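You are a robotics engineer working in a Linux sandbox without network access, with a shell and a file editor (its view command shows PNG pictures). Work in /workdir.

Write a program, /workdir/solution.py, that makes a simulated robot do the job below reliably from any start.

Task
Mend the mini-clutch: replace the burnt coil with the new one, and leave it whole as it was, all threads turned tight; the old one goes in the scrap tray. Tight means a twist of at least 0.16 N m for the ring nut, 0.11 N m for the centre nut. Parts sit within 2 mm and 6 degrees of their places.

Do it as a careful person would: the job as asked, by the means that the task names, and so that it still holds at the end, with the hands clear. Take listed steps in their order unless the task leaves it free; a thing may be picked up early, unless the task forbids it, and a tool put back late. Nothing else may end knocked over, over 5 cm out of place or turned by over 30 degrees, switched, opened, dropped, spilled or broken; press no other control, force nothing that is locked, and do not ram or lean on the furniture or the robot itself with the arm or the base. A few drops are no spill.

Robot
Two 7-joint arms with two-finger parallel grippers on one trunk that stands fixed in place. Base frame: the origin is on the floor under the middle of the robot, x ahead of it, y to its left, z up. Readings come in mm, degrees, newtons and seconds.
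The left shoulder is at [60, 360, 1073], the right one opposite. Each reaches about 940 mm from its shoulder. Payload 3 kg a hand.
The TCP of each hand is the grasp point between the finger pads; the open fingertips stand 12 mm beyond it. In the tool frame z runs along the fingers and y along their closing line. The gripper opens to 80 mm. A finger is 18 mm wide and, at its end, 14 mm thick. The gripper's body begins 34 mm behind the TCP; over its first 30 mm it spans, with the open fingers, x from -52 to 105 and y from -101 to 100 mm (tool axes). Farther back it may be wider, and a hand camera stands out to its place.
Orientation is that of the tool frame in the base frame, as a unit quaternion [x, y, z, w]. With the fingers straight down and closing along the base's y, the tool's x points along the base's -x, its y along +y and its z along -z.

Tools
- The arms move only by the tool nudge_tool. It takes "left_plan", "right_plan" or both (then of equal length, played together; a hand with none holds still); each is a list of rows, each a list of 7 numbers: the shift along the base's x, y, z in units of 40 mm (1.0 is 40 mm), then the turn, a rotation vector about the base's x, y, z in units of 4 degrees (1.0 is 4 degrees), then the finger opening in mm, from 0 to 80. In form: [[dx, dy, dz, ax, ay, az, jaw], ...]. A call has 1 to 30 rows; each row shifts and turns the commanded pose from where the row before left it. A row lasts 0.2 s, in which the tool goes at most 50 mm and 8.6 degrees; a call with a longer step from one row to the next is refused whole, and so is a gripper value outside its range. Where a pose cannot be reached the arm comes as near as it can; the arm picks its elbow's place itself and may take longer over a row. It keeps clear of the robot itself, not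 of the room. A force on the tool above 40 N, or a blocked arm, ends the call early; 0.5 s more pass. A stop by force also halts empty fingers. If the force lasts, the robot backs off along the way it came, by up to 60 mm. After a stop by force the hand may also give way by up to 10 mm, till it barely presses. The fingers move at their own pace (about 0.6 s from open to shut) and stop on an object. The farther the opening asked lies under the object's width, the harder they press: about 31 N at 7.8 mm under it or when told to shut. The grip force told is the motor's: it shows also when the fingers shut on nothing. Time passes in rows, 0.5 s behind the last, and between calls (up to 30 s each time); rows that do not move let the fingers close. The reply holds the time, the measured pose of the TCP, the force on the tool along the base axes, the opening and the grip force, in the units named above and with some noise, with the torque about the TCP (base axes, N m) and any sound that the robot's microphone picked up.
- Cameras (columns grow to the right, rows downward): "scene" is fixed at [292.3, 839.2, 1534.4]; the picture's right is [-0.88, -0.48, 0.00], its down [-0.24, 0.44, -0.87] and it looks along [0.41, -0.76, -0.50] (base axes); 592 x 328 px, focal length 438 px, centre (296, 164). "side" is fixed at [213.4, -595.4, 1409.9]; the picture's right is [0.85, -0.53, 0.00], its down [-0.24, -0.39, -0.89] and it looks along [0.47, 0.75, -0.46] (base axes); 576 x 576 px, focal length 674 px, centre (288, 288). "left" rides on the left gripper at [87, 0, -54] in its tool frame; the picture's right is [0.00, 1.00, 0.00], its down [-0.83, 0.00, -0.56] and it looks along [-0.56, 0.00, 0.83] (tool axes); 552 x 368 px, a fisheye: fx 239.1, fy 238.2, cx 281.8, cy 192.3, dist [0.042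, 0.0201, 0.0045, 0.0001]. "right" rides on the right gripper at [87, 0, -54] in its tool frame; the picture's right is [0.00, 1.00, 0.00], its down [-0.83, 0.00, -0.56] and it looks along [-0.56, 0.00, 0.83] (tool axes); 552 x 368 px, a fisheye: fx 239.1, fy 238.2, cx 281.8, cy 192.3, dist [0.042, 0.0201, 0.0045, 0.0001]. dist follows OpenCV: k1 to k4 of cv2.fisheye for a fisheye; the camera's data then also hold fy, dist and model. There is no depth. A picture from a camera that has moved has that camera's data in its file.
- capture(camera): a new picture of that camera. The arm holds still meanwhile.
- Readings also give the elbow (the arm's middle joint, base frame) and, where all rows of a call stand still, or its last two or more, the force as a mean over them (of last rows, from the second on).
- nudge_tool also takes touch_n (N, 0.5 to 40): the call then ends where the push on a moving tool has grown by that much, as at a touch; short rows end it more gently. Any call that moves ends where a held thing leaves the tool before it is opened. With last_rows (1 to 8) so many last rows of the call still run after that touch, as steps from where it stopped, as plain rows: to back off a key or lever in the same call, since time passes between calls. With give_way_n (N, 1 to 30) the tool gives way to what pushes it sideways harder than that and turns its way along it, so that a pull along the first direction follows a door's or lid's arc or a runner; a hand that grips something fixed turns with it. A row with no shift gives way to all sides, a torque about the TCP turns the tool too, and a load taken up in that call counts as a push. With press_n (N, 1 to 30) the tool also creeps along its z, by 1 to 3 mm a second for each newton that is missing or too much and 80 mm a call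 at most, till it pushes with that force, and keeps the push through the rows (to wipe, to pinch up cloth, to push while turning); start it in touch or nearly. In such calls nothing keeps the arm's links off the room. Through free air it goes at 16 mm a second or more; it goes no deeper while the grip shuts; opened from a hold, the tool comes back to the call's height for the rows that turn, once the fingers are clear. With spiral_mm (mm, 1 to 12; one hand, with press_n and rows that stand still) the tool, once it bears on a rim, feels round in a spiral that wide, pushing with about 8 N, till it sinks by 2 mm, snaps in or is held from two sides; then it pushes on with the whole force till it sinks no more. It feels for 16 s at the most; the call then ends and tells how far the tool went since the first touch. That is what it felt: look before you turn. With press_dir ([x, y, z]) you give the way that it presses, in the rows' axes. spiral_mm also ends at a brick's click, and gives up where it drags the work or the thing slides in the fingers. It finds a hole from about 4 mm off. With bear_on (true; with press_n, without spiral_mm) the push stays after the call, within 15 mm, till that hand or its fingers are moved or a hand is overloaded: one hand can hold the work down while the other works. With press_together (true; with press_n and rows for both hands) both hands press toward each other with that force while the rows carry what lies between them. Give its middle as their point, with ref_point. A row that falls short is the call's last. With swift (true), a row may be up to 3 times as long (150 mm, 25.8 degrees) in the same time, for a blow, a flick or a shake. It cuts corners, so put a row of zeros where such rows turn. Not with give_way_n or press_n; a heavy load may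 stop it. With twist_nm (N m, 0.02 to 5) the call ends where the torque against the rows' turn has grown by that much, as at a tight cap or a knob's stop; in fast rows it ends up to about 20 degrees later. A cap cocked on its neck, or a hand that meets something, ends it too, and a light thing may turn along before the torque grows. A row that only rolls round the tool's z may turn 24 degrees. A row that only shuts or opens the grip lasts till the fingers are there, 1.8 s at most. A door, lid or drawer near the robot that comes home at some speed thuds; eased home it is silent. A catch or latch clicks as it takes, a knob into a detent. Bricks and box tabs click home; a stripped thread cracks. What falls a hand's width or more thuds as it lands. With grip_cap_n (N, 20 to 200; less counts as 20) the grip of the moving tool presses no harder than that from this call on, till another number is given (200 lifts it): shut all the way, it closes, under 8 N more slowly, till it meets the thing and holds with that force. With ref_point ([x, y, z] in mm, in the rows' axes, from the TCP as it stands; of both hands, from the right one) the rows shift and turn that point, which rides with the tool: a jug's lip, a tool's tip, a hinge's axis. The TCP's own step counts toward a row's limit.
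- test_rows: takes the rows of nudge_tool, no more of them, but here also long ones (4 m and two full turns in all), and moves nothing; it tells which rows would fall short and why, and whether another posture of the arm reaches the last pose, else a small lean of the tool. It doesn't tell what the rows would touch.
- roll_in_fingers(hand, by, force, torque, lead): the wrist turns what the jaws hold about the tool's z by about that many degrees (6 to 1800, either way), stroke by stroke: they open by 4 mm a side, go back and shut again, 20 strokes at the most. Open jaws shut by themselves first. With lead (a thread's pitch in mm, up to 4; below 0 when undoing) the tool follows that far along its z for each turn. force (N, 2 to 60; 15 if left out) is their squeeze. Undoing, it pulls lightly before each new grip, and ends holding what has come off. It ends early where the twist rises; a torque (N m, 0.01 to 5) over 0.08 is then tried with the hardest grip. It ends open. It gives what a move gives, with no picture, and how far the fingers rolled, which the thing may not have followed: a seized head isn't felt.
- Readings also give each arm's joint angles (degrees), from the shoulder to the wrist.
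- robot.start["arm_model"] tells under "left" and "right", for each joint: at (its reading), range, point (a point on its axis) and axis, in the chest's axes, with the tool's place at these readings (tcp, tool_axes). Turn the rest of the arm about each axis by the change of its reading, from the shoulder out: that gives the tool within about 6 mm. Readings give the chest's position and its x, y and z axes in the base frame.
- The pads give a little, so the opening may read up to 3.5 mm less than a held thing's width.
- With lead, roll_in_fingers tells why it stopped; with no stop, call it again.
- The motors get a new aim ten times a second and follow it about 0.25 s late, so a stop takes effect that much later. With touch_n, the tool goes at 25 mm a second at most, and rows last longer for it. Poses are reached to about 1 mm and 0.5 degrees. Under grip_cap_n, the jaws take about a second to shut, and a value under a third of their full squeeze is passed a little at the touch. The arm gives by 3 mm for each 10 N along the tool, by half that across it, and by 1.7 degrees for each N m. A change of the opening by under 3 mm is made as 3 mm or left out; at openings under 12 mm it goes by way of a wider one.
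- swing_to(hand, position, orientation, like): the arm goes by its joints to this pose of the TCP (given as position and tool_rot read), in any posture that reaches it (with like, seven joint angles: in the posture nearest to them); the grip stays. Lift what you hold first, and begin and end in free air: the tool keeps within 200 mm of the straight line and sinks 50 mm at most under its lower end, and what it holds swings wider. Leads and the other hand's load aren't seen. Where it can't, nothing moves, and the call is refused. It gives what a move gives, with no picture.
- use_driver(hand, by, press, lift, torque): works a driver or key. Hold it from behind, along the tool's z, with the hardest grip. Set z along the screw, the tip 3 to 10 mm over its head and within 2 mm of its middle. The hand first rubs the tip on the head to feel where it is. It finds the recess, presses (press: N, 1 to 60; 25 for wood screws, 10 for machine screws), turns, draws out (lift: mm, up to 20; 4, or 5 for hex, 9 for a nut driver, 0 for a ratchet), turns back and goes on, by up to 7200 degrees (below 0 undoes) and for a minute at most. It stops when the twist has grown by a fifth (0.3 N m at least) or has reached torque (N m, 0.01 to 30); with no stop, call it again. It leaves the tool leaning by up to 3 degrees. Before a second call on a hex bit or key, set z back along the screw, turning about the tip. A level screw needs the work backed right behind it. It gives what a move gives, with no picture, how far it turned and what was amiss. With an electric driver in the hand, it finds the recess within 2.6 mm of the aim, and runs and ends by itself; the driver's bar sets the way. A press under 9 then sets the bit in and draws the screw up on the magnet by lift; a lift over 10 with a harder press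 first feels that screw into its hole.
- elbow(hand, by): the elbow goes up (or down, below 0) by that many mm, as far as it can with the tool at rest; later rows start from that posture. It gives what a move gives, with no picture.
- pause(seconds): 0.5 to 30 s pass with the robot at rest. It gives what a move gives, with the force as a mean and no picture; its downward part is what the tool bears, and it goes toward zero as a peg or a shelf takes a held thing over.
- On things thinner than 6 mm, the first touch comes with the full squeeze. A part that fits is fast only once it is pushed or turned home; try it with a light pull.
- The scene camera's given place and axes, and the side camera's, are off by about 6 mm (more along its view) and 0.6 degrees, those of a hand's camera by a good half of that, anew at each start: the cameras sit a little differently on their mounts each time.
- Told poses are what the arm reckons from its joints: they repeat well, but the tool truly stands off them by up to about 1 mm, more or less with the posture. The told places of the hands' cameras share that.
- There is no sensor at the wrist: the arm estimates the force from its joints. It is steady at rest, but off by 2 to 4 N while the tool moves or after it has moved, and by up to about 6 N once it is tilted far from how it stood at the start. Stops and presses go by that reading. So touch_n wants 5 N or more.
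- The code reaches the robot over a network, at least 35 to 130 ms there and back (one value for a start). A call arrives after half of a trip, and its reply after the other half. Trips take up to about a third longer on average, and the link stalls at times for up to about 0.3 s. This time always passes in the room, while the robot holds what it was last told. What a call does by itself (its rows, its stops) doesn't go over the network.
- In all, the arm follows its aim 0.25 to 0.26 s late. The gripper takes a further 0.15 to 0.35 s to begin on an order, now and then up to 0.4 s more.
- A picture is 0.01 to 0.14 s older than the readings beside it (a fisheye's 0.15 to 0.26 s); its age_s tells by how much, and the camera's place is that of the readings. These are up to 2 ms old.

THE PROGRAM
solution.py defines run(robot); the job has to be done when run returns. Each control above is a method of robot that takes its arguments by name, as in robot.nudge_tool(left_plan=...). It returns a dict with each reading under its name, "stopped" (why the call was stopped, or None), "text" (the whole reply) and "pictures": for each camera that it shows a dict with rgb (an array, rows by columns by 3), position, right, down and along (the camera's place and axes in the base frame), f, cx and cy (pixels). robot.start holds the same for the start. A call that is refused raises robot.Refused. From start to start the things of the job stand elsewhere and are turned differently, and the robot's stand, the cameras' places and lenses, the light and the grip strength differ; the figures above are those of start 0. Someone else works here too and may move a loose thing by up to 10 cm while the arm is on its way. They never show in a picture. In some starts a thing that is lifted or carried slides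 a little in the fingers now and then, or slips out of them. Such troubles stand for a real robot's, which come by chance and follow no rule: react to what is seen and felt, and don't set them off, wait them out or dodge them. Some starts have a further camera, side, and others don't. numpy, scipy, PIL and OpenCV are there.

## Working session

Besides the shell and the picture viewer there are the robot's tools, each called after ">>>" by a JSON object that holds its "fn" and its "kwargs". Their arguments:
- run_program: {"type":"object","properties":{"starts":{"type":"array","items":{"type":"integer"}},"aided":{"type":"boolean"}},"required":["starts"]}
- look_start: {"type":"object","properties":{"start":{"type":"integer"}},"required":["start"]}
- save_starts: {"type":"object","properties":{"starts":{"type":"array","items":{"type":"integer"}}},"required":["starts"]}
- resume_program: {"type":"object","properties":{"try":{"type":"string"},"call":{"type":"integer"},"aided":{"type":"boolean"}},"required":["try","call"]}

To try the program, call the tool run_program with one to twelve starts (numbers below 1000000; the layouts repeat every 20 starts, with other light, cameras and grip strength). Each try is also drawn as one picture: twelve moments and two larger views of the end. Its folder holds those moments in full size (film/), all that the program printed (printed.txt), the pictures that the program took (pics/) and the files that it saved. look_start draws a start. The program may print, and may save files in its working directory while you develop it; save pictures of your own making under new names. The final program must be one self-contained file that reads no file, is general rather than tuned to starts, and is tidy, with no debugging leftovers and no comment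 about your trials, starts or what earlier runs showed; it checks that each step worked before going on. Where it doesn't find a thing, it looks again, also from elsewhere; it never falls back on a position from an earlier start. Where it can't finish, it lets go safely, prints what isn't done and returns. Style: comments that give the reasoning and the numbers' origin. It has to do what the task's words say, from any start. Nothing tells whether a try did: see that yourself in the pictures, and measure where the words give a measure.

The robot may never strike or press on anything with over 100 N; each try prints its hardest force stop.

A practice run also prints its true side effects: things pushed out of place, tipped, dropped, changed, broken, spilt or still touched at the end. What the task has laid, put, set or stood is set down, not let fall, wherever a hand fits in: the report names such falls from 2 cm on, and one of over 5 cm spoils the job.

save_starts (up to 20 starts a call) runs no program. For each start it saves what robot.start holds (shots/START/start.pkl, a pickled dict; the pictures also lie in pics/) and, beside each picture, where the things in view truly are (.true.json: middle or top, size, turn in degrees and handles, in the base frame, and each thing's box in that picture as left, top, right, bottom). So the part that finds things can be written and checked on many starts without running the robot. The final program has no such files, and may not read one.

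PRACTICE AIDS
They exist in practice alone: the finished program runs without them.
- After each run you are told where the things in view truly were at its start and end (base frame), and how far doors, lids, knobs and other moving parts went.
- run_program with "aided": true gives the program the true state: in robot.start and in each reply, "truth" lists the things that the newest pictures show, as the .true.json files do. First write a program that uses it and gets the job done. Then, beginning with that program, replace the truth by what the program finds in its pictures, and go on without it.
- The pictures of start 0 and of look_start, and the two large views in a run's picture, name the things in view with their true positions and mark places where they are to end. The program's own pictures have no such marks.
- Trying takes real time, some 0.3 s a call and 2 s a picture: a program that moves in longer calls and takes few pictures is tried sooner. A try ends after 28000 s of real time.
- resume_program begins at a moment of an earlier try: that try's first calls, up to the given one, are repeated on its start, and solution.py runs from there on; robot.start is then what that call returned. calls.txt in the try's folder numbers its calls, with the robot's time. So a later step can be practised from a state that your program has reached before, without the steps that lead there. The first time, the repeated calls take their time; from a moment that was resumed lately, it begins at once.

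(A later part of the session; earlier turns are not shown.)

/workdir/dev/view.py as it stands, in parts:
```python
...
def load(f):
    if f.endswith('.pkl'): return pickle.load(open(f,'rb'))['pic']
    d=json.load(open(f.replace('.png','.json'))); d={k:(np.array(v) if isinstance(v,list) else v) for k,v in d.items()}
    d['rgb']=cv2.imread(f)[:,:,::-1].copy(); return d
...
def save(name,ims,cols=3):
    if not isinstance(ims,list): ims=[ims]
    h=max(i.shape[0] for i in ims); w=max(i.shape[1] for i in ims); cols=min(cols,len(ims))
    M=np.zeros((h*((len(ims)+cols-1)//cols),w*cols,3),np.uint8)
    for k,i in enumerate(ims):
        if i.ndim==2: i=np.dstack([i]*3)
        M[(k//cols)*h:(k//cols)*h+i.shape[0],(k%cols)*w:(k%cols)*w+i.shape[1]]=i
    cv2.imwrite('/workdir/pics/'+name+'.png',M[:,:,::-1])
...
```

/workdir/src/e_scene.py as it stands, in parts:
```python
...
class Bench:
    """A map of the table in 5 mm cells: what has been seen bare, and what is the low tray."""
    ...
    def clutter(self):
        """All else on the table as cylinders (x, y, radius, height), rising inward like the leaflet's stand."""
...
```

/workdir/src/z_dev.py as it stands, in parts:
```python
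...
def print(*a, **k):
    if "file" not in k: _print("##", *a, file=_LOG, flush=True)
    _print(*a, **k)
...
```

```bash
cd /workdir; cat src/f_job.py
```

```text
# ---------------------------------------------------------------- the job

# Offsets (along the jaws' faces, across them, turn) tried when a part does not go on. The jaws centre a part
# across their faces, so the first is the likelier error. A step is 1.1 mm, within the tightest fit of +-0.7.
SHIFTS = sorted(((1.1 * along, 1.1 * across, 0) for along in range(-3, 4) for across in range(-2, 3)),
                key=lambda shift: math.hypot(shift[0], 1.7 * shift[1]))[:21]
TURNS = [(0, 0, turn) for turn in (1.5, -1.5, 3, -3, 4.5, -4.5, 6, -6)]


class Job:
    def __init__(self, robot):
        self.robot = robot
        self.left, self.right = Hand(robot, "left"), Hand(robot, "right")
        self.axis = self.table = self.turn = None   # the shaft, the table's height, the compressor's yaw
        self.bench = self.peg = self.springs = None
        self.lying = {}    # part on the table or the peg -> its axis
        self.facing = {}   # part -> how far it is turned from its fitted state
        self.raised = {}   # part on the shaft -> how far it stands above its seat
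        self.bias = {}     # part -> what the camera gets wrong about it from near by, in the hand's axes

    def steps(self):
        def carrying(hand, part, put):
            return functools.partial(self.carry, hand, part, put)

        return [("find the compressor", self.survey),
                ("calibrate the cameras", self.calibrate),
                ("measure the compressor", self.measure),
                ("find the shim's peg", self.find_peg),
                *((f"take off the {part.name}", carrying(self.left, part, self.park)) for part in STACK),
                ("find the new coil", self.find_coil),
                ("put the burnt coil in the scrap tray", carrying(self.right, BURNT, self.scrap)),
                ("fit the new coil", carrying(self.right, COIL, self.fit)),
                ("clear the right hand", functools.partial(self.stand_aside, self.right)),
                *((f"fit the {part.name}", carrying(self.left, part, self.fit)) for part in STACK[::-1]),
                ("clear the left hand", functools.partial(self.stand_aside, self.left))]

    # ---- moving about

    def travel(self, hand, xy, yaw, lean=0.0):
        """Queue a move to above xy: first up, then across."""
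        height = self.table + TRAVEL
        return hand.to(z=max(hand.aim[2], height)).to(xy, max(hand.aim[2], height), yaw, lean).to(z=height)

    def stand_aside(self, hand):
        self.travel(hand, self.axis + [-160, 360 * hand.sign], hand.aim[3], hand.aim[4]).by(30).go()

    def look_around(self, hand, middle, yaw, lean, find):
        """Look from above the middle, then from places round it, until find(view) gives something."""
        for shift in ((0, 0), (0, 90 * hand.sign), (-70, 0), (0, -90 * hand.sign), (50, 0)):
            view = self.travel(hand, middle + shift, yaw, lean).look()
            if not hand.held:
                self.bench.add(view)
            found = find(view)
            if found is not None:
                return found
        return None

    def taken(self, but):
        """Discs (x, y, radius) of the known things on the table, but for one part."""
        things = {PEG: self.peg, **self.lying} if but is not SHIM and self.peg is not None else self.lying
        return [(*xy, part.radius) for part, xy in things.items() if part is not but]

    def best_yaw(self, part):
        """The yaw at which to pick the part from the table, and the room that this leaves the hand."""
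        xy, z = self.lying[part], part.rest + part.grip
        clutter = self.bench.clutter()
        apart = np.linalg.norm(clutter[:, :2] - xy, axis=1)
        clutter = clutter[(apart > part.radius + 25) & (apart < 220)
                          & (np.linalg.norm(clutter[:, :2] - self.axis, axis=1) > 120)]
        things = np.array([*clutter, *((*(self.axis + turned(body, self.turn)), *body[2:]) for body in BODY),
                           *((*place, 33) for place in self.taken(part))])

        def room(yaw):
            points = attitude(yaw, part.lean).apply(hand_points(part.width + 14)) + [*xy, z]
            beside = np.linalg.norm(points[:, None, :2] - things[:, :2], axis=-1) - things[:, 2]
            return np.maximum(beside, points[:, None, 2] - things[:, 3]).min()

        if part.lean:
            # The plug has to stay between the fingers, and the right arm reaches far only at yaws of 180 to 230.
            plug = self.turn + 180 + self.facing[part]
            costs = {plug + off: 0.05 * abs(off - 30) + max(abs(plug + off - 205) - 25, 0) for off in range(-10, 56, 5)}
        else:
            costs = {yaw: 0.02 * abs(yaw) for yaw in range(-120, 76, 15)}
        yaw = max(costs, key=lambda yaw: min(room(yaw), 15) - costs[yaw])
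        return yaw, room(yaw)

    # ---- getting to know the scene

    def survey(self):
        """Find the compressor to a centimetre, and the bare wood round it."""
        views = [View(self.robot.start["pictures"][hand.side], hand.mount) for hand in (self.left, self.right)]
        for ahead, aside in ((480, 330), (600, 160), (None, None)):
            cap = find_cap(views)
            if cap is not None:
                break
            if ahead is None:
                raise Trouble("the compressor is not in sight")
            views += [hand.to([ahead, aside * hand.sign], 1330, 0, 0).look() for hand in (self.left, self.right)]
        self.axis, self.table = cap[:2], cap[2] - CAP_MIDDLE
        self.bench = Bench(self.axis, self.table)
        for view in views:
            self.bench.add(view)

    def calibrate(self):
        """Show each camera one patch of table from six sides. Turns part its shift from the table's, leans its height."""
        overviews = []
        for hand, wish in ((self.left, (-70, 250)), (self.right, (-100, -440))):
            for shift in (0, 50 * hand.sign):
                spot = self.bench.free_place(self.axis + wish + [0, shift], 80, 35, [(*self.axis, 100)])
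                self.travel(hand, spot, 0)
                views = [hand.to(spot, self.table + up, yaw * hand.sign, lean).wait().look() for yaw, lean, up in
                         ((75, 0, 130), (0, 0, 80), (0, -20, 140), (-90, 0, 130), (-180, 0, 80), (-180, 30, 100))]
                tries = (calibrate(views, spot, self.table + off) for off in (0, 8, -8))
                found = next((result for result in tries if result is not None), None)
                if found is not None:
                    break
            else:
                raise Trouble(f"the {hand.side} camera does not make out the table's grain")
            hand.mount = found[:6]
            if hand is self.left:
                self.table = found[6]
            overviews.append(self.travel(hand, spot, hand.aim[3]).by(60).look())
        self.stand_aside(self.right)
        self.bench = Bench(self.axis, self.table)
        for view in overviews:
            self.bench.add(view)

    def measure(self):
        """The shaft's place and height by touch; the compressor's and the clutch plate's turn by sight."""
        hand, views = self.left, []
        for yaw in (-90, 0, -180, 80):
            views.append(self.travel(hand, self.axis, yaw).look())
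            self.bench.add(views[-1])
            cap = find_cap(views)
            if cap is not None:
                break
        if cap is None or abs(cap[2] - CAP_MIDDLE - self.table) > 8:
            raise Trouble("the dust cap is not where it seemed to be")
        self.axis = hand.axis = cap[:2]
        self.turn = base_heading(views, self.axis, self.table)
        error = self.top_of(PLATE)
        if abs(error) > 5:
            raise Trouble("the clutch plate is not at its height")
        self.table += error
        self.axis = hand.axis = self.centre_on(CAP, self.axis, self.table + CAP.seat, (-90, 0))
        self.springs = springs(views[1], self.axis, self.table + PLATE.seat)

    def centre_on(self, thing, xy, z, yaws):
        """Grip a fixed round thing from two sides; the arm gives way, and so shows its middle to 0.3 mm."""
        hand, xy = self.left, xy.copy()
        for yaw in yaws:
            hand.to(z=z + thing.height + TIP + 8, jaw=thing.width + 16).to(xy, yaw=yaw).go()
            if hand.feel_down(xy, z + thing.grip, 7):
                raise Trouble(f"the fingers do not go round the {thing.name}")
            for _ in range(3):
                hand.sync().to(xy, z + thing.grip).shut(HARDEST)
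                width, drawn = hand.width, (hand.pos[:2] - xy) @ heading(yaw + 90)
                hand.wait(jaw=thing.width + 16).go()
                if abs(width - thing.width) > 2.2:
                    raise Trouble(f"the jaws read {width} mm on the {thing.name}")
                xy += drawn * heading(yaw + 90)
                if abs(drawn) < 0.6:
                    break
        return xy

    def top_of(self, part, force=8):
        """Press the fingertips on a part on the shaft. Returns how much higher it stands than it should."""
        hand, z = self.left, self.table + part.seat + part.height + TIP
        hand.to(z=max(hand.aim[2], z + 14), step=15).to(hand.axis, lean=0).wait(jaw=part.touch).to(z=z + 10, step=15).go()
        hand.feel_down(hand.axis, z - 6, 6)
        return hand.press(force) - z

    def find_peg(self):
        peg = self.look_around(self.left, self.axis + [-90, 60], 0, 0, lambda view: find_part(
            view, PEG, self.axis, 250, self.table, [(*self.axis, 110)]))
        if peg is None:
            raise Trouble("the peg is not in sight")
        # These two yaws keep the long side of the gripper away from the compressor.
        side = (math.degrees(math.atan2(*(self.axis - peg)[::-1])) + 90) % 180 - 90
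        self.travel(self.left, peg, side - 45)
        self.peg = self.centre_on(PEG, peg, self.table, (side - 45, side + 45))

    def find_coil(self):
        """Find the new coil, and the shaft as the right arm and its camera see it."""
        hand, yaw = self.right, self.turn + 210
        self.stand_aside(self.left)
        if not self.search(hand, COIL, self.axis + [20, -200], 240):
            raise Trouble("the new coil is not in sight")
        self.travel(hand, self.axis + self.reach_round(BURNT, yaw), yaw, BURNT.lean).to(z=self.table + 235)
        hand.axis, strength = fit_edges(hand.look(), NOSE, self.axis, self.table)
        if strength < 0.45 or np.linalg.norm(hand.axis - self.axis) > 3:
            hand.axis = self.axis

    # ---- picking

    def carry(self, hand, part, put):
        """Pick the part from wherever it is and put it; after a miss or a slip, start again from there."""
        for _ in range(6):
            try:
                if hand.held is None:
                    lying = [form for form in self.lying if form.name == part.name]
                    if lying:
                        self.pick_from_table(hand, *lying)
                    else:
                        self.pick_from_shaft(hand, part)
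                return put(hand, part)
            except Missed as miss:
                print(f"{miss}; trying again")
                if isinstance(miss, Dropped):
                    self.trace(hand, part)
        raise Trouble(f"six tries with the {part.name} have failed")

    def trace(self, hand, part):
        """Find a part that slipped: on the table near by, or else back on the shaft."""
        lost = hand.pos[:2]
        hand.wait(3).wait(jaw=part.width + 14).go()
        self.facing[part] = hand.yaw - hand.home_yaw
        if not self.search(hand, part, lost, 160) and np.linalg.norm(lost - self.axis) > 30:
            raise Trouble(f"the {part.name} is lost")

    def search(self, hand, part, around, reach):
        """Look for the part from above and note where it lies. Returns True if it was found."""
        forms = (SHIM, FALLEN) if part.name == SHIM.name else (part,)
        self.lying = {other: xy for other, xy in self.lying.items() if other not in forms}

        def find(view):
            for form in forms:
                xy = find_part(view, form, around, reach, self.table + form.rest, [(*self.axis, 75), *self.taken(form)])
                if xy is not None and self.note(view, form, xy):
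                    return xy
            return None

        return self.look_around(hand, around, 205 if part.lean else 0, part.lean, find) is not None

    def note(self, view, part, xy):
        """Note where a part lies and, if that shows, how it is turned. Returns False if the plug is hidden."""
        if part is PLATE:
            self.facing[part] = turn_between(self.springs, springs(view, xy, self.table))
        if part is COIL:
            plug = plug_heading(view, xy, self.table)
            if plug is None:
                return False
            self.facing[part] = plug - 180 - self.turn
        self.lying[part] = xy
        return True

    def reach_round(self, part, yaw):
        """From a part's axis to the TCP: leaning fingers take it with their ends."""
        return TIP * math.sin(math.radians(part.lean)) * heading(yaw)

    def look_closely(self, hand, part, xy, yaw):
        """Hover 30 mm over the part. Returns the view and where it shows the part, or None."""
        hand.to(xy + self.reach_round(part, yaw), self.table + part.rest + part.height + TIP + 30, yaw, part.lean)
        view = hand.look()
        return view, find_part(view, part, xy, 24, self.table + part.rest)

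    def pick_from_table(self, hand, part):
        xy, (yaw, room) = self.lying[part], self.best_yaw(part)
        self.travel(hand, xy + self.reach_round(part, yaw), yaw, part.lean).wait(jaw=part.width + 14).go()
        if room < 10 and hand.feel_down(hand.aim[:2], self.table + part.rest + part.height + TIP + 30, 8, step=5):
            raise Missed(f"something is in the way above the {part.name}")
        bias = self.bias.get(part, np.median(list(self.bias.values()), axis=0) if self.bias else (0, 0))
        bias = turned(bias, yaw) * (hand is self.left)
        for corrected in range(5):   # look, correct the aim, and look again till the two agree
            xy = self.lying[part]
            view, seen = self.look_closely(hand, part, xy, yaw)
            if seen is None or not self.note(view, part, seen - bias):
                if not self.search(hand, part, xy, 150):
                    raise Trouble(f"the {part.name} is not in sight")
                raise Missed(f"the {part.name} has been moved")
            if corrected and np.linalg.norm(self.lying[part] - xy) < 1.2:
                break
        else:
            raise Missed(f"the looks at the {part.name} do not agree")
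        self.grasp(hand, part, self.lying[part], self.table + part.rest, yaw)
        hand.home_yaw = yaw - self.facing.get(part, 0)
        del self.lying[part]
        hand.by(12, step=6).by(38, step=20).go()

    def pick_from_shaft(self, hand, part):
        yaw = self.turn + 210 if part.lean else 0
        self.travel(hand, hand.axis + self.reach_round(part, yaw), yaw, part.lean)
        if part is SHIM:   # it can hang askew on the spline's edge, where a grip would flip it: lay it flat first
            self.raised[part] = max(self.top_of(part), 0)
        z = self.table + part.seat + self.raised.get(part, 0)
        self.grasp(hand, part, hand.axis, z, yaw)
        hand.home_yaw = yaw
        if part.pitch:
            self.unscrew(part, z + part.grip)
        if part is CAP:
            hand.by(GIVE * 30, step=2).go()   # slowly: the cap holds on with up to 25 N
        hand.to(z=self.table + SHAFT + 10 + part.grip, step=8).go()

    def grasp(self, hand, part, xy, z, yaw):
        """Grip the part whose underside is centred at xy, z."""
        aim = xy + self.reach_round(part, yaw)
        hand.wait(jaw=part.width + 14).settle(aim, z + part.height + TIP + 5, yaw, part.lean)
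        if hand.feel_down(aim, z + part.grip, 7):
            raise Missed(f"the fingers do not go round the {part.name}")
        self.clasp(hand, part, aim, z + part.grip, part.squeeze)
        hand.held, hand.ahead = part, (xy - hand.pos[:2]) @ heading(yaw)

    def clasp(self, hand, part, xy, z, squeeze):
        """Shut on the part and return the TCP's height. Jaws that read too wide have caught what lies below it."""
        for up in (0, 1.2, 2.4):
            hand.sync().to(xy, z + up).shut(squeeze)
            width = hand.width
            if abs(width - part.width) < 2.2:
                return z + up
            hand.wait(jaw=part.width + 14).go()
            if width < part.width:
                break
        raise Missed(f"the jaws read {width} mm on the {part.name}")

    # ---- the threads

    def regrip(self, nut, z, yaw, squeeze):
        hand = self.left
        hand.wait(jaw=nut.width + 11).to(yaw=yaw, turn=23.5).go()
        return self.clasp(hand, nut, hand.axis, z, squeeze)

    def unscrew(self, nut, z):
        """Undo stroke by stroke, following the pitch, until the nut comes along with a pull of 3 mm."""
        hand, rise = self.left, nut.pitch * (UNDONE - DONE_UP) / 360
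        hand.held = None
        for stroke in range(12):
            z = self.regrip(nut, z, DONE_UP, nut.squeeze if stroke else HARDEST) + rise
            before = hand.pos[2]
            hand.to(z=z, yaw=UNDONE).by(3).wait().go()
            self.raised[nut] = min(z - self.table - nut.seat - nut.grip, 6 * nut.pitch)
            if hand.pos[2] - before > rise + 1.5:
                hand.held, hand.ahead = nut, (hand.axis - hand.pos[:2]) @ heading(UNDONE)
                return
            hand.by(-3)
        self.raised[nut] = 0
        hand.wait(jaw=nut.width + 14).go()
        raise Missed(f"the {nut.name} does not come off")

    def screw_on(self, nut, z):
        """Run the nut down its six turns (seven strokes and a bit), then go on in small steps until it is tight."""
        hand, sink = self.left, nut.pitch * (UNDONE - DONE_UP) / 360
        floor, idle = self.table + nut.seat + nut.grip, []
        hand.sync().by(-1.5)   # a light push lets the thread catch
        for stroke in range(11):
            if stroke:
                z = self.regrip(nut, z, UNDONE, nut.squeeze)
            self.raised[nut] = z - floor
            if stroke < 7:
                hand.by(-sink, yaw=DONE_UP).wait().go()
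                idle.append(hand.twist)   # the estimate's offset: the nut still runs free
            elif self.tighten(nut, np.median(idle)):
                return
            z = max(z - sink, floor)
        hand.wait(jaw=nut.width + 14).go()
        raise Missed(f"the {nut.name} does not get tight")

    def tighten(self, nut, idle):
        """One stroke in steps of 10 degrees. Returns True as soon as the nut is tight."""
        hand, widths, twists = self.left, [self.left.width], []
        for yaw in range(UNDONE - 10, DONE_UP - 1, -10):
            hand.to(yaw=yaw).go()
            widths.append(hand.width)
            twists.append(hand.twist - idle)
            # The hexagon pushes the jaws apart only at twice the 0.11 N m asked: 25 N on a flat 7 mm long, and friction.
            if nut is NUT and hand.width > min(widths) + 0.9:
                return True
            # The ring nut is nearly round, so go by the twist; single readings scatter by 0.1 N m, hence six.
            if nut is RING and len(twists) >= 6 and np.mean(twists[-6:]) > 0.21:
                return True
        return False

    # ---- placing

    def lower(self, hand, part, xy, z, yaw, start, shifts, slack):
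        """Bring the held part down to stand at xy, z, from a height start of its underside.

        Where it sticks, it is lifted and tried at the next shift. It may stop early by slack, having slid in the jaws."""
        grip, waiting, turns = hand.held.grip, list(shifts), list(TURNS)
        along, across, turn = waiting.pop(0)
        push = 5 if part.width < 45 else 9   # the heavy parts upset the force estimate more
        while True:
            aim = xy + turned((along - hand.ahead, across), yaw + turn)
            hand.settle(aim, start + grip, yaw + turn, part.lean)
            hand.feel_down(aim, z + grip - (2.5 if part is SHIM else 6), push, step=2 if push < 9 else 3)
            above = hand.pos[2] - grip - z
            if above < slack:
                return
            start = z + above + 2
            hand.sync().to(z=start + grip + 3, step=3).go()
            if part is COIL and above < 30 and turns:   # on the nose already, with its plug on a pin of the bracket
                turn = turns.pop(0)[2]
            elif waiting:
                along, across, _ = waiting.pop(0)
            else:
                raise Missed(f"the {part.name} does not go down")

    def release(self, hand, part):
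        hand.held = None
        hand.sync().wait(jaw=part.width + 14).go()

    def set_down(self, hand, part, xy, z, yaw):
        """Stand the part at xy, z and let go. Returns where its axis then is."""
        self.travel(hand, xy - hand.ahead * heading(yaw), yaw, part.lean).to(z=z + part.grip + 50)
        if part is SHIM:
            self.lower(hand, part, xy, z, yaw, z + 8, SHIFTS, 2.5)
        else:
            self.lower(hand, part, xy, z, yaw, z + 8, SHIFTS[:1], 6.5)
        self.lying[part] = hand.pos[:2] + hand.ahead * heading(yaw)
        self.facing[part] = yaw - hand.home_yaw
        self.release(hand, part)
        hand.to(z=z + part.height + TIP + 30, step=20)
        return self.lying[part]

    def park(self, hand, part):
        """Put the part aside, the shim on its peg, and learn what the camera makes of it there."""
        xy, yaw = self.peg, 200 if part.lean else 0
        if part is not SHIM:
            # 130 mm round the shaft keeps the gripper (102 to each side) off the compressor's ears.
            xy = self.bench.free_place(self.axis + part.park, part.radius + 10, 25, [(*self.axis, 130), *self.taken(part)])
            # From 42 mm beyond the place, the camera sees all of it past the part in the jaws.
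            if not part.lean and self.bench.strike_out(self.travel(hand, xy + [42, 0], yaw).look(), xy, part.radius + 10):
                raise Missed(f"the place for the {part.name} is not free")
        xy = self.set_down(hand, part, xy, self.table + part.rest, yaw)
        _, seen = self.look_closely(hand, part, xy, yaw)
        if seen is not None and np.linalg.norm(seen - xy) < 4:
            self.bias[part] = turned(seen - xy, -yaw)
        elif not self.search(hand, part, xy, 150):
            raise Trouble(f"the {part.name} is not where it was put")

    def scrap(self, hand, part):
        """Stand the burnt coil in the tray, with its plug toward the robot, and see that it is in."""
        def look_for_tray(near):
            # From 100 mm short of the tray, the coil in the jaws hides none of it.
            found = self.look_around(hand, near - 100 * heading(20), 200, part.lean, lambda view: find_tray(view, self.table))
            if found is None:
                raise Trouble("the scrap tray is not in sight")
            return found

        seen = self.bench.cells[self.bench.tray][:, :2]
        tray = look_for_tray(np.median(seen, axis=0) if len(seen) else self.axis + [0, -250])
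        xy = self.set_down(hand, part, tray + 19 * heading(20), self.table + 4, 200)
        if np.linalg.norm(look_for_tray(tray) - xy) > 40:
            raise Missed("the burnt coil is not in the tray")

    def fit(self, hand, part):
        """Put the part on the shaft as it was, make it fast and feel that it is home."""
        yaw = UNDONE if part.pitch else hand.home_yaw
        if hand is self.left and yaw > UNDONE:
            yaw -= 120
        stand = 6 * part.pitch + (0.5 if part.pitch else 1.3 if part is CAP else 0)   # before it is made fast
        z = self.table + part.seat + stand
        self.travel(hand, hand.axis - hand.ahead * heading(yaw), yaw, part.lean)
        # A part slides in the jaws by up to 2.6 mm at a time; the shim would be gone by then.
        self.lower(hand, part, hand.axis, z, yaw, self.table + SHAFT + 6, SHIFTS, 2.5 if part is SHIM else 5.5)
        self.raised[part] = stand
        if part.pitch:
            hand.held = None
            self.screw_on(part, z + part.grip)
        self.release(hand, part)
        if part.touch:
            self.raised[part] = self.top_of(part, 30 if part is CAP else 8)   # the cap snaps on at 25 N at most
            if abs(self.raised[part]) > 1.5:
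                raise Missed(f"the {part.name} stands {self.raised[part]:.1f} mm off its seat")

    def let_go(self, hand):
        """Put down what is held, in a free place or else right below; then open and rise."""
        hand.rows = []
        hand.sync(turn=True)
        with contextlib.suppress(Trouble, self.robot.Refused):
            if hand.held:
                self.carry(hand, SHIM if hand.held is FALLEN else hand.held, self.park)
        with contextlib.suppress(Trouble, self.robot.Refused):
            if hand.held:
                hand.feel_down(hand.pos[:2], self.table, 9, step=5)
            hand.held = None
            hand.sync(turn=True).wait(jaw=max(hand.jaw, hand.width + 14))
            hand.to(z=hand.aim[2] if self.table is None else max(hand.aim[2], self.table + TRAVEL)).go()


def run(robot):
    job = Job(robot)
    steps = job.steps()
    for done, (_, step) in enumerate(steps):
        try:
            step()
        except (Trouble, robot.Refused) as trouble:
            print(f"Stopped: {trouble}.")
            job.let_go(job.left)
            job.let_go(job.right)
            print("Not done:", "; ".join(name for name, _ in steps[done:]) + ".")
            return
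    print("The clutch is whole again with the new coil, and the burnt one is in the tray.")
```

```bash
cd /workdir; cat src/z_dev.py; cat dev/core.py; cat dev/resume_tpl.py; ls dev runs; ls runs/035_start35 | head -30
```

```text
# ======== development hooks (not part of the final program)
import pickle as _pickle, sys as _sys, time as _time
np.set_printoptions(suppress=True, linewidth=200, precision=2)
_LOG = open("log.txt", "w")
_print = print
def print(*a, **k):
    if "file" not in k: _print("##", *a, file=_LOG, flush=True)
    _print(*a, **k)
def dbg(*a): _print("   >>", *a, file=_LOG, flush=True)
def _stack():
    f = _sys._getframe(2); names = []; part = ""
    while f:
        if f.f_code.co_filename == _stack.__code__.co_filename and f.f_code.co_name not in ("run", "go", "call", "wrapped", "look", "<lambda>", "<listcomp>", "carry"):
            names.append(f.f_code.co_name)
        p = f.f_locals.get("part") or f.f_locals.get("nut")
        if isinstance(p, Part) and not part: part = p.name.replace(" ", "").replace("'", "")
        f = f.f_back
    return names, part
class Logged:
    def __init__(s, robot):
        s.r = robot; s.start = robot.start; s.Refused = robot.Refused; s.n = 0; s.last = robot.start
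        _pickle.dump(robot.start, open("c000_start.pkl", "wb"))
    def __getattr__(s, name):
        def call(**kw):
            s.n += 1
            names, part = _stack()
            try: r = getattr(s.r, name)(**kw)
            except s.Refused as e:
                dbg("REFUSED", name, kw, e); raise
            if name == "capture":
                d = {**{k: v for k, v in s.last.items() if k not in ("pictures", "truth")}, **{k: v for k, v in r.items() if k != "pictures"}, "pic": r["pictures"][kw["camera"]], "camera": kw["camera"]}
                tag = "-".join(names[::-1]) + "_" + part
                _pickle.dump(d, open(f"c{s.n:03d}_{tag}.pkl", "wb"))
                _print(s.n, "capture", kw["camera"], tag, [(t["name"], t.get("centre"), t.get("yaw"), t.get("tilt")) for t in r.get("truth", []) if part and t["name"].replace(" ", "").endswith(part)], file=_LOG, flush=True)
                return r
            if name == "test_rows":
                _print(s.n, name, r["text"], file=_LOG, flush=True); return r
            s.last = r
            h = "right" if "right_plan" in kw or kw.get("hand") == "right" else "left"
            plan = np.array(kw.get(h + "_plan", [[0] * 7]))
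            e = (Rotation.from_quat(r[h + "_tool_rot"]) * DOWN.inv()).as_euler("ZYX", degrees=True)
            extra = [x for x in r["text"].split("\n") if not x.startswith(("stopped", "left_", "right_", "time", "chest", "left joints allow", "right joints allow"))]
            opt = {k: v for k, v in kw.items() if not k.endswith("_plan")}
            st = r["stopped"] or ""
            st = "TOUCH" if "changed by as much" in st else st[:150]
            _print(f"{s.n} t={r['time']} {'<'.join(names[:2])} {part} {h[0]} n={len(plan)} d={np.round(plan[:, :3].sum(0) * 40, 1)} jaw={plan[-1, 6]:.0f} {opt or ''} p={r[h + '_position']} ypr={np.round(e, 1)} F={r[h + '_force']} T={r[h + '_wrist_torque'][2]} w={r[h + '_grip_width']} g={r[h + '_grasp_force']} {st} {extra or ''}", file=_LOG, flush=True)
            return r
        return call
def _trace(owner, name, show):
    f = owner[name] if isinstance(owner, dict) else getattr(owner, name)
    def wrapped(*a, **k):
        r = f(*a, **k); dbg(name, *show(r, *a)); return r
    if isinstance(owner, dict): owner[name] = wrapped
    else: setattr(owner, name, wrapped)
_g = globals()
_trace(_g, "calibrate", lambda r, *a: (r, a[1], a[2]))
_trace(_g, "find_cap", lambda r, *a: (r,))
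_trace(_g, "find_tray", lambda r, *a: (r,))
_trace(_g, "base_heading", lambda r, *a: (r,))
_trace(_g, "plug_heading", lambda r, *a: (r,))
_trace(_g, "turn_between", lambda r, *a: (r,))
_trace(_g, "fit_edges", lambda r, *a: (r[0], round(float(r[1]), 2)))
_trace(_g, "find_part", lambda r, *a: (a[1].name, r))
_trace(Job, "best_yaw", lambda r, *a: (a[1].name, np.array(r)))
_trace(Job, "centre_on", lambda r, *a: (a[1].name, r))
_trace(Job, "top_of", lambda r, *a: (a[1].name, round(r, 2)))
_trace(Job, "park", lambda r, *a: (a[2].name, a[0].lying.get(a[2]), "bias", a[0].bias.get(a[2])))
_trace(Job, "grasp", lambda r, *a: (a[2].name, "ahead", round(a[1].ahead, 2), "w", a[1].width))
_trace(Job, "lower", lambda r, *a: (a[2].name, "above", round(a[1].pos[2] - a[2].grip - a[4], 2)))
_trace(Job, "tighten", lambda r, *a: (a[1].name, r, "idle", a[2]))
_Job_init = Job.__init__
def _init(self, robot):
    _Job_init(self, robot); globals()["JOB"] = self
Job.__init__ = _init
_carry = Job.carry
def _carry2(self, hand, part, put):
    _pickle.dump({k: v for k, v in self.__dict__.items() if k not in ("robot", "left", "right", "lying", "facing", "raised", "bias", "bench")} | {"bench": self.bench.__dict__} | {k: {"fallen" if p is FALLEN else p.name: v for p, v in getattr(self, k).items()} for k in ("lying", "facing", "raised", "bias")} | {"hands": [(h.mount, h.axis, h.jaw) for h in (self.left, self.right)]}, open(f"state_{self.robot.n:03d}_{put.__name__}_{part.name.replace(' ', '')}.pk", "wb"))
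    return _carry(self, hand, part, put)
Job.carry = _carry2
_run = run
def run(robot):
    _run(Logged(robot))
import sys,glob,pickle,time,os; sys.path.insert(0,'/workdir/dev')
DEBUG=False
for f in sorted(glob.glob('/workdir/src/[a-f]_*.py')): exec(open(f).read())
from view import save
np.set_printoptions(suppress=True,precision=2,linewidth=200)
def pk(run,tag,k=-1):
    fs=sorted(glob.glob(f'{run}/c???_{tag}.pkl'))
    return pickle.load(open(fs[k],'rb')) if fs else None
def truth(d,name):
    for t in d['truth']:
        if t['name']==name: return t
def cal(run,side,force=False):
    f=f'{run}/mount_{side}.npy'
    if os.path.exists(f) and not force: return np.load(f)
    ds=[pickle.load(open(f,'rb')) for f in sorted(glob.glob(f'{run}/c*_cal?_{side}.pkl'))]
    p=ds[1]['pic']; spot=np.array(p['position'][:2])+[87,0]
    m=calibrate([View(d['pic'],np.zeros(6)) for d in ds],spot,843.)
    np.save(f,m); return m
RUNS=['/workdir/runs/024_start3']+sorted(glob.glob('/workdir/runs/025_*'))
def crop(v,t,size,n=330,pts=None,col=(0,255,0)):
    t=np.array(t,float); d=t-v.eye; D=np.linalg.norm(d); d/=D
    u=v.axes[:,0]-d*(v.axes[:,0]@d); u/=np.linalg.norm(u); w=np.cross(d,u)
    a=(np.arange(n)+.5)*size/n-size/2
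    m=v.project(t+a[None,:,None]*u+a[:,None,None]*w).astype(np.float32)
    im=np.clip(cv2.remap(v.rgb,m,None,cv2.INTER_CUBIC),0,255).astype(np.uint8)
    if pts is not None:
        q=np.asarray(pts,float).reshape(-1,3)-v.eye; k=D/(q@d)
        for p in np.stack([(q@u)*k,(q@w)*k],-1)*n/size+n/2-.5:
            x,y=int(round(p[0])),int(round(p[1]))
            if 0<=x<n-1 and 0<=y<n-1: im[y:y+2,x:x+2]=col
    return im
def vw(run,tag,k=-1):
    d=pk(run,tag,k)
    if d is None: return None,None
    return View(d['pic'],cal(run,d['camera'])),d
def tcentre(t):
    c=np.array(t['centre'],float)
    if 'coil' in t['name']: c[:2]+=15*heading(t['yaw']+90)
    return c
NAMES=['dust cap','centre nut','clutch plate','gap shim','ring nut','six-rib pulley','new coil']
def tcp_of(d):
    p=d['pic']; A=np.array([p['right'],p['down'],p['along']]).T
    T=np.array([[0,1,0],[-.83,0,-.56],[-.56,0,.83]]).T
    return np.array(p['position'])-A@np.linalg.inv(T)@[87,0,-54]
import re
def mount(run,side):
    ls=[l for l in open(run+'/log.txt') if '>> calibrate [' in l]
    return np.array(re.findall(r'-?\d+\.?\d*',ls[side=='right'].split(']')[0]),float)[:6]
def view_n(run,n):
    d=pickle.load(open(glob.glob(f'{run}/c{n:03d}_*.pkl')[0],'rb')); return View(d['pic'],mount(run,d['camera'])),d

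def restore(robot, path):
    r = Logged(robot); job = Job(r); st = _pickle.load(open(path, "rb"))
    parts = {p.name: p for p in (*STACK, BURNT, COIL, PEG)} | {"fallen": FALLEN}
    for k, v in st.items():
        if k in ("lying", "facing", "raised", "bias"): setattr(job, k, {parts[n]: x for n, x in v.items()})
        elif k == "bench":
            job.bench = Bench(np.zeros(2), 0); job.bench.__dict__.update(v)
        elif k == "hands":
            for h, (m, a, j) in zip((job.left, job.right), v): h.mount, h.axis, h.jaw = m, a, j
        else: setattr(job, k, v)
    return job
def play(job, first, last=None):
    steps = job.steps(); names = [n for n, _ in steps]
    for name, step in steps[names.index(first):names.index(last) + 1 if last else None]:
        try: step()
        except (Trouble, job.robot.Refused) as t:
            print("Stopped:", name, t); job.let_go(job.left); job.let_go(job.right); return
    print("done")
def truths(job, *names, cams=("left", "scene")):
    out = {}
    for c in cams:
        for t in job.robot.r.capture(camera=c).get("truth", []):
            if any(n in t["name"] for n in names): out[t["name"]] = (t["centre"], t.get("yaw"), t.get("tilt"))
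    print("TRUTH", out)
dev:
base.py
core.py
e1.py
e10.py
e11.py
e12.py
e13.py
e14.py
e15.py
e16.py
e17.py
e18.py
e2.py
e3.py
e4.py
e5.py
e6.py
e7.py
e8.py
e9.py
resume_tpl.py
tight.py
view.py
x1.py

runs:
002_start2
003_start2
004_start2
005_start2
006_start2
007_start2
008_start2
009_start2
010_start2
011_start2
012_start3
013_start2
014_start2
015_start2
016_start2
017_start2
018_start2
019_start2
020_start2
021_start2
022_start2
023_start3
024_start3
025_start0
025_start11
025_start12
025_start17
025_start18
025_start6
026_start21
026_start24
026_start27
026_start33
027_start21
027_start24
027_start27
027_start33
027_start35
027_start39
028_start39
029_start39
030_start39
031_start39
032_start39
033_start39
034_start39
035_start21
035_start24
035_start27
035_start33
035_start35
035_start39
035_start42
035_start46
c000_start.pkl
c002_calibrate_.pkl
c004_calibrate_.pkl
c006_calibrate_.pkl
c008_calibrate_.pkl
c010_calibrate_.pkl
c012_calibrate_.pkl
c014_calibrate_.pkl
c016_calibrate_.pkl
c018_calibrate_.pkl
c020_calibrate_.pkl
c022_calibrate_.pkl
c024_calibrate_.pkl
c026_calibrate_.pkl
c028_calibrate_.pkl
c031_measure_.pkl
c033_measure_.pkl
c048_find_peg-look_around_.pkl
c067__carry2-park_dustcap.pkl
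c071__carry2-trace-search-look_around_dustcap.pkl
c074__carry2-pick_from_table-look_closely_dustcap.pkl
c076__carry2-pick_from_table-look_closely_dustcap.pkl
c088__carry2-park_dustcap.pkl
c098__carry2-park-look_closely_dustcap.pkl
c100__carry2-park-search-look_around_dustcap.pkl
c131__carry2-park_centrenut.pkl
c138__carry2-park-look_closely_centrenut.pkl
c145__carry2-park_clutchplate.pkl
c155__carry2-park-look_closely_clutchplate.pkl
c177__carry2-park-look_closely_gapshim.pkl
```

View /workdir/start0/pics/000_side.png

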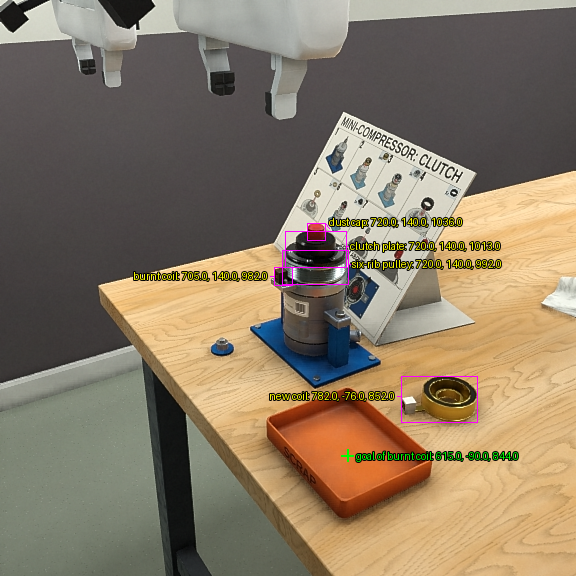

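```bash
cd /workdir; for r in runs/035_start27 runs/035_start35 runs/035_start39; do echo "== $r"; grep -n -B2 -A1 '^##' $r/log.txt | cut -c1-260 | head -70; done
```

```text
== runs/035_start27
371-297 t=565.2 pick_from_table<_carry2 ringnut l n=4 d=[ 0.  0. 50.] jaw=0  p=[690.5, 345.1, 904.7] ypr=[ 0.3 -0.2 -0.1] F=[-2.1, 0.5, -2.1] T=-0.14 w=40.9 g=28.9  
372-298 t=566.5 settle<lower ringnut l n=22 d=[  29.5 -204.4  161. ] jaw=0  p=[690.8, 345.5, 1014.4] ypr=[ 0.5 -0.5 -0.1] F=[-2.1, 1.2, -0.6] T=-0.06 w=0.0 g=21.8 stopped in row 4 (left hand): the held thing left the tool; the commanded pose is now the measure
373:## the ring nut slipped out of the fingers; trying again
374-299 t=568.3 trace<_carry2 ringnut l n=4 d=[0. 0. 0.] jaw=55  p=[690.8, 345.5, 1014.5] ypr=[ 0.5 -0.5 -0.1] F=[-2.3, 1.6, -0.9] T=-0.03 w=55.3 g=0.0  
--
491-389 t=738.2 pick_from_table<_carry2 clutchplate l n=4 d=[ 0.  0. 50.] jaw=0  p=[585.4, 439.4, 914.4] ypr=[ 0.1  0.1 -0.1] F=[-1.4, -1.1, -3.9] T=-0.12 w=57.7 g=28.6  
492-390 t=740.2 settle<lower clutchplate l n=20 d=[ 134.7 -299.4  161. ] jaw=0  p=[585.5, 440.0, 1081.6] ypr=[ 0.1  0.  -0.3] F=[-0.4, -1.1, -1.8] T=-0.06 w=0.0 g=20.5 stopped in row 6 (left hand): the held thing left the tool; the commanded pose is now the me
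493:## the clutch plate slipped out of the fingers; trying again
494-391 t=742.2 trace<_carry2 clutchplate l n=4 d=[0. 0. 0.] jaw=72  p=[585.6, 439.8, 1081.6] ypr=[ 0.1 -0.1 -0.3] F=[-0.1, -0.8, -1.5] T=-0.06 w=71.8 g=0.1  
--
621-   >> top_of dust cap -0.2
622-489 t=922.9 stand_aside  l n=15 d=[-159.9  360.4   61.8] jaw=4  p=[560.3, 500.2, 1131.8] ypr=[-14.7  -0.1   0.4] F=[-1.0, -0.6, -1.7] T=-0.21 w=3.8 g=0.1  
623:## The clutch is whole again with the new coil, and the burnt one is in the tray.
== runs/035_start35
79-67 capture left _carry2-park_dustcap [('dust cap', [595.0, 200.0, 1097.0], -90.0, 0)]
80-68 t=116.3 settle<lower dustcap l n=14 d=[ -42.2    0.  -236.5] jaw=0  p=[552.9, 199.9, 1008.2] ypr=[ 0.2  0.2 -0.1] F=[-1.2, 2.8, -1.8] T=0.0 w=0.0 g=28.7 stopped in row 7 (left hand): the held thing left the tool; the commanded pose is now the measured on
81:## the dust cap slipped out of the fingers; trying again
82-69 t=118.1 trace<_carry2 dustcap l n=4 d=[0. 0. 0.] jaw=38  p=[552.6, 199.8, 1008.1] ypr=[ 0.2  0.  -0.1] F=[1.4, 2.1, -0.2] T=-0.04 w=38.1 g=0.0  
--
496-393 t=742.3 pick_from_table<_carry2 clutchplate l n=4 d=[ 0.  0. 50.] jaw=0  p=[583.9, 339.9, 913.6] ypr=[0.1 0.1 0. ] F=[2.5, 2.4, -5.6] T=-0.07 w=57.7 g=37.3  
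497-394 t=744.9 settle<lower clutchplate l n=20 d=[ 135.9 -299.9  161. ] jaw=0  p=[625.5, 246.8, 1101.8] ypr=[0.9 0.3 0.1] F=[0.9, 1.4, -1.0] T=0.09 w=0.0 g=27.4 stopped in row 10 (left hand): the held thing left the tool; the commanded pose is now the measure
498:## the clutch plate slipped out of the fingers; trying again
499-395 t=746.8 trace<_carry2 clutchplate l n=4 d=[0. 0. 0.] jaw=72  p=[625.4, 246.9, 1101.9] ypr=[0.9 0.3 0.1] F=[1.1, 0.6, -1.1] T=0.07 w=72.2 g=0.1  
--
526-   >> find_part clutch plate [618.5  157.95]
527-   >> turn_between 54
528:## the clutch plate has been moved; trying again
529-   >> best_yaw clutch plate [-75.    18.22]
--
538-   >> find_part clutch plate [618.2 157.6]
539-   >> turn_between 56
540:## the clutch plate has been moved; trying again
541-   >> best_yaw clutch plate [-75.    17.96]
--
550-   >> find_part clutch plate [619.2  157.35]
551-   >> turn_between 51
552:## the clutch plate has been moved; trying again
553-   >> best_yaw clutch plate [-75.    17.47]
--
562-   >> find_part clutch plate [618.2  157.55]
563-   >> turn_between 55
564:## the clutch plate has been moved; trying again
565-   >> best_yaw clutch plate [-75.    17.91]
--
574-   >> find_part clutch plate [618.6  157.75]
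575-   >> turn_between 53
576:## the clutch plate has been moved; trying again
577:## Stopped: six tries with the clutch plate have failed.
578-429 t=793.3 let_go  l n=3 d=[0. 0. 0.] jaw=80  p=[618.1, 157.6, 1102.2] ypr=[-0.1 -0.3 -0.2] F=[-0.3, 1.4, 0.3] T=0.04 w=79.9 g=0.2  
579-430 t=794.5 let_go  r n=3 d=[0. 0. 0.] jaw=80  p=[559.6, -321.3, 1131.5] ypr=[-149.9   31.7    0.2] F=[0.2, 0.7, -0.3] T=-0.21 w=79.9 g=0.1  
580:## Not done: fit the clutch plate; fit the centre nut; fit the dust cap; clear the left hand.
== runs/035_start39
225-192 t=400.1 pick_from_shaft<_carry2 ringnut l n=4 d=[ 0.  0. 31.] jaw=0  p=[719.5, 89.4, 1067.4] ypr=[84.6  0.   0. ] F=[1.4, -0.4, -2.9] T=-0.03 w=41.8 g=0.1  ['stops so far: 1, the hardest at 40 N']
226-193 t=400.7 park<_carry2 ringnut l n=15 d=[ 10.6 203.2  35.2] jaw=0  p=[719.4, 89.3, 1071.9] ypr=[84.6  0.   0. ] F=[-0.7, 0.3, -1.3] T=-0.15 w=30.8 g=0.1 stopped in row 1 (left hand): the held thing left the tool; the commanded pose is now the measured on
227:## the ring nut slipped out of the fingers; trying again
228-194 t=402.7 trace<_carry2 ringnut l n=4 d=[0. 0. 0.] jaw=55  p=[719.3, 89.2, 1071.9] ypr=[84.6  0.   0. ] F=[-0.5, 0.1, -1.4] T=-0.15 w=55.0 g=0.0  ['stops so far: 1, the hardest at 40 N']
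--
274-   >> grasp pulley ahead -0.2 w 50.8
275-230 t=461.3 pick_from_shaft<_carry2 pulley l n=10 d=[ 0.  0. 77.] jaw=0  p=[719.6, 89.7, 1050.8] ypr=[0.3 0.1 0. ] F=[1.2, 0.4, -0.3] T=-0.04 w=7.3 g=38.8 stopped in row 5 (left hand): the held thing left the tool; the commanded pose is now the measured on
276:## the pulley slipped out of the fingers; trying again
277-231 t=463.5 trace<_carry2 pulley l n=4 d=[0. 0. 0.] jaw=65  p=[719.7, 89.8, 1050.8] ypr=[0.3 0.1 0. ] F=[1.1, 0.4, -0.4] T=-0.04 w=64.5 g=0.1  ['stops so far: 1, the hardest at 40 N']
--
524-   >> grasp clutch plate ahead 0.05 w 57.9
525-416 t=795.4 pick_from_table<_carry2 clutchplate l n=4 d=[ 0.  0. 50.] jaw=0  p=[581.3, 388.5, 914.6] ypr=[ 0.2 -0.   0.2] F=[-0.4, -0.4, -0.6] T=0.02 w=33.0 g=0.2 stopped in row 4 (left hand): the held thing left the tool; the commanded pose is now the mea
526:## the clutch plate slipped out of the fingers; trying again
527-417 t=797.4 trace<_carry2 clutchplate l n=4 d=[0. 0. 0.] jaw=72  p=[581.5, 388.6, 914.6] ypr=[ 0.2 -0.   0.2] F=[0.0, 0.0, 0.5] T=0.05 w=71.9 g=0.1  ['stops so far: 1, the hardest at 40 N']
--
668-   >> top_of dust cap -0.3
669-521 t=990.3 stand_aside  l n=15 d=[-159.9  359.6   60.8] jaw=4  p=[560.0, 451.0, 1132.5] ypr=[ 0.  -0.2 -0.1] F=[0.8, -0.1, -0.4] T=0.01 w=4.2 g=0.1  ['stops so far: 1, the hardest at 40 N']
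670:## The clutch is whole again with the new coil, and the burnt one is in the tray.
```

```bash
cd /workdir; ls runs/035_start35 | grep -v '^c[0-9]'; cat runs/035_start35/printed.txt | head -40; ls runs/035_start35/film
```

```text
calls.txt
film
film.png
log.txt
pics
printed.txt
solution.py
state_056_wrapped_dustcap.pk
state_100_wrapped_centrenut.pk
state_138_wrapped_clutchplate.pk
state_155_wrapped_gapshim.pk
state_177_wrapped_ringnut.pk
state_221_wrapped_pulley.pk
state_246_scrap_burntcoil.pk
state_262_fit_newcoil.pk
state_281_fit_pulley.pk
state_303_fit_ringnut.pk
state_357_fit_gapshim.pk
state_380_fit_clutchplate.pk
the dust cap slipped out of the fingers; trying again
the clutch plate slipped out of the fingers; trying again
the clutch plate has been moved; trying again
the clutch plate has been moved; trying again
the clutch plate has been moved; trying again
the clutch plate has been moved; trying again
the clutch plate has been moved; trying again
Stopped: six tries with the clutch plate have failed.
Not done: fit the clutch plate; fit the centre nut; fit the dust cap; clear the left hand.
00_0s.png
01_42s.png
02_66s.png
03_107s.png
04_137s.png
05_197s.png
06_249s.png
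07_347s.png
08_433s.png
09_594s.png
10_697s.png
11_794s.png
```

View /workdir/runs/035_start35/film.png

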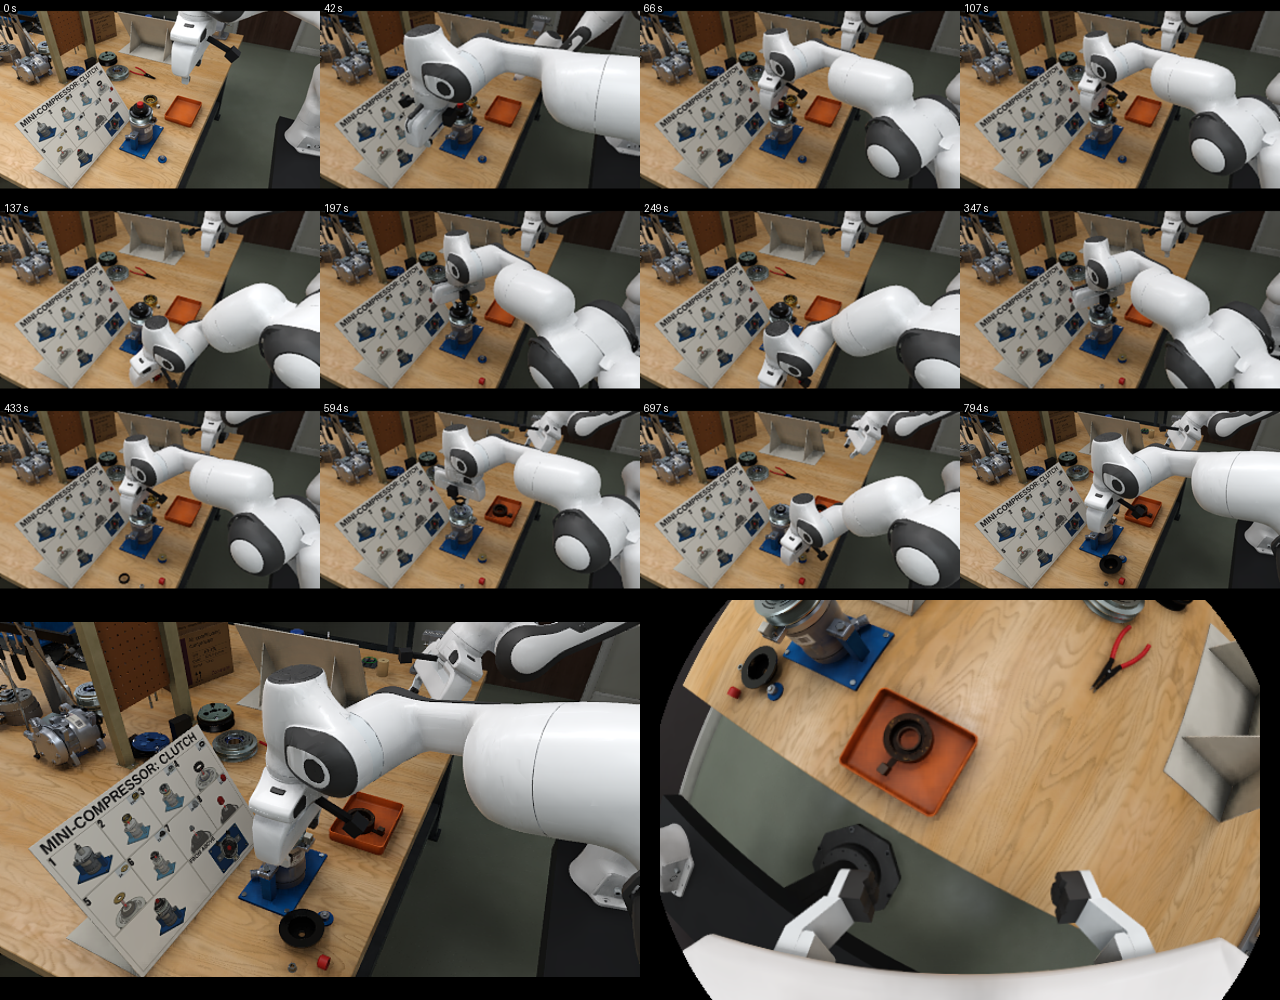

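```bash
cd /workdir; cat > /tmp/m.py <<'E'
exec(open('/workdir/dev/core.py').read())
ims=[]
for run in sorted(glob.glob('runs/035_*')):
    st=pickle.load(open(sorted(glob.glob(run+'/state_*'))[6],'rb'))
    b=Bench(np.zeros(2),0); b.__dict__.update(st['bench'])
    im=np.zeros(b.bare.shape+(3,),np.uint8); im[b.bare]=(200,170,110); im[b.tray]=(230,90,20)
    o=b.cells[0,0,:2]
    for x,y,r,h in b.clutter(): im[int((x-o[0])/5+.5),int((y-o[1])/5+.5)]=(0,int(h),255)
    im=cv2.resize(im,None,fx=2,fy=2,interpolation=cv2.INTER_NEAREST)
    for n,xy in st['lying'].items(): cv2.circle(im,tuple(((xy-o)/5*2+1)[::-1].astype(int).tolist()),4,(255,0,255),-1)
    ims.append(np.ascontiguousarray(im[::-1,::-1][100:400]))
    print(run,st['axis'],o)
save('bench',ims,3)
E
python3 /tmp/m.py
```

```text
runs/035_start21 [719.7  89.7] [ 123.1  -512.75]
runs/035_start24 [720.   90.1] [ 128.11 -509.75]
runs/035_start27 [720.3 140.4] [ 125.82 -460.6 ]
runs/035_start33 [719.9  90.2] [ 127.85 -510.72]
runs/035_start35 [719.9  39.9] [ 118.24 -565.32]
runs/035_start39 [719.6  89.9] [ 123.21 -506.9 ]
runs/035_start42 [720.8  90.3] [ 119.32 -511.82]
runs/035_start46 [720.1  90.7] [ 121.26 -510.14]
```

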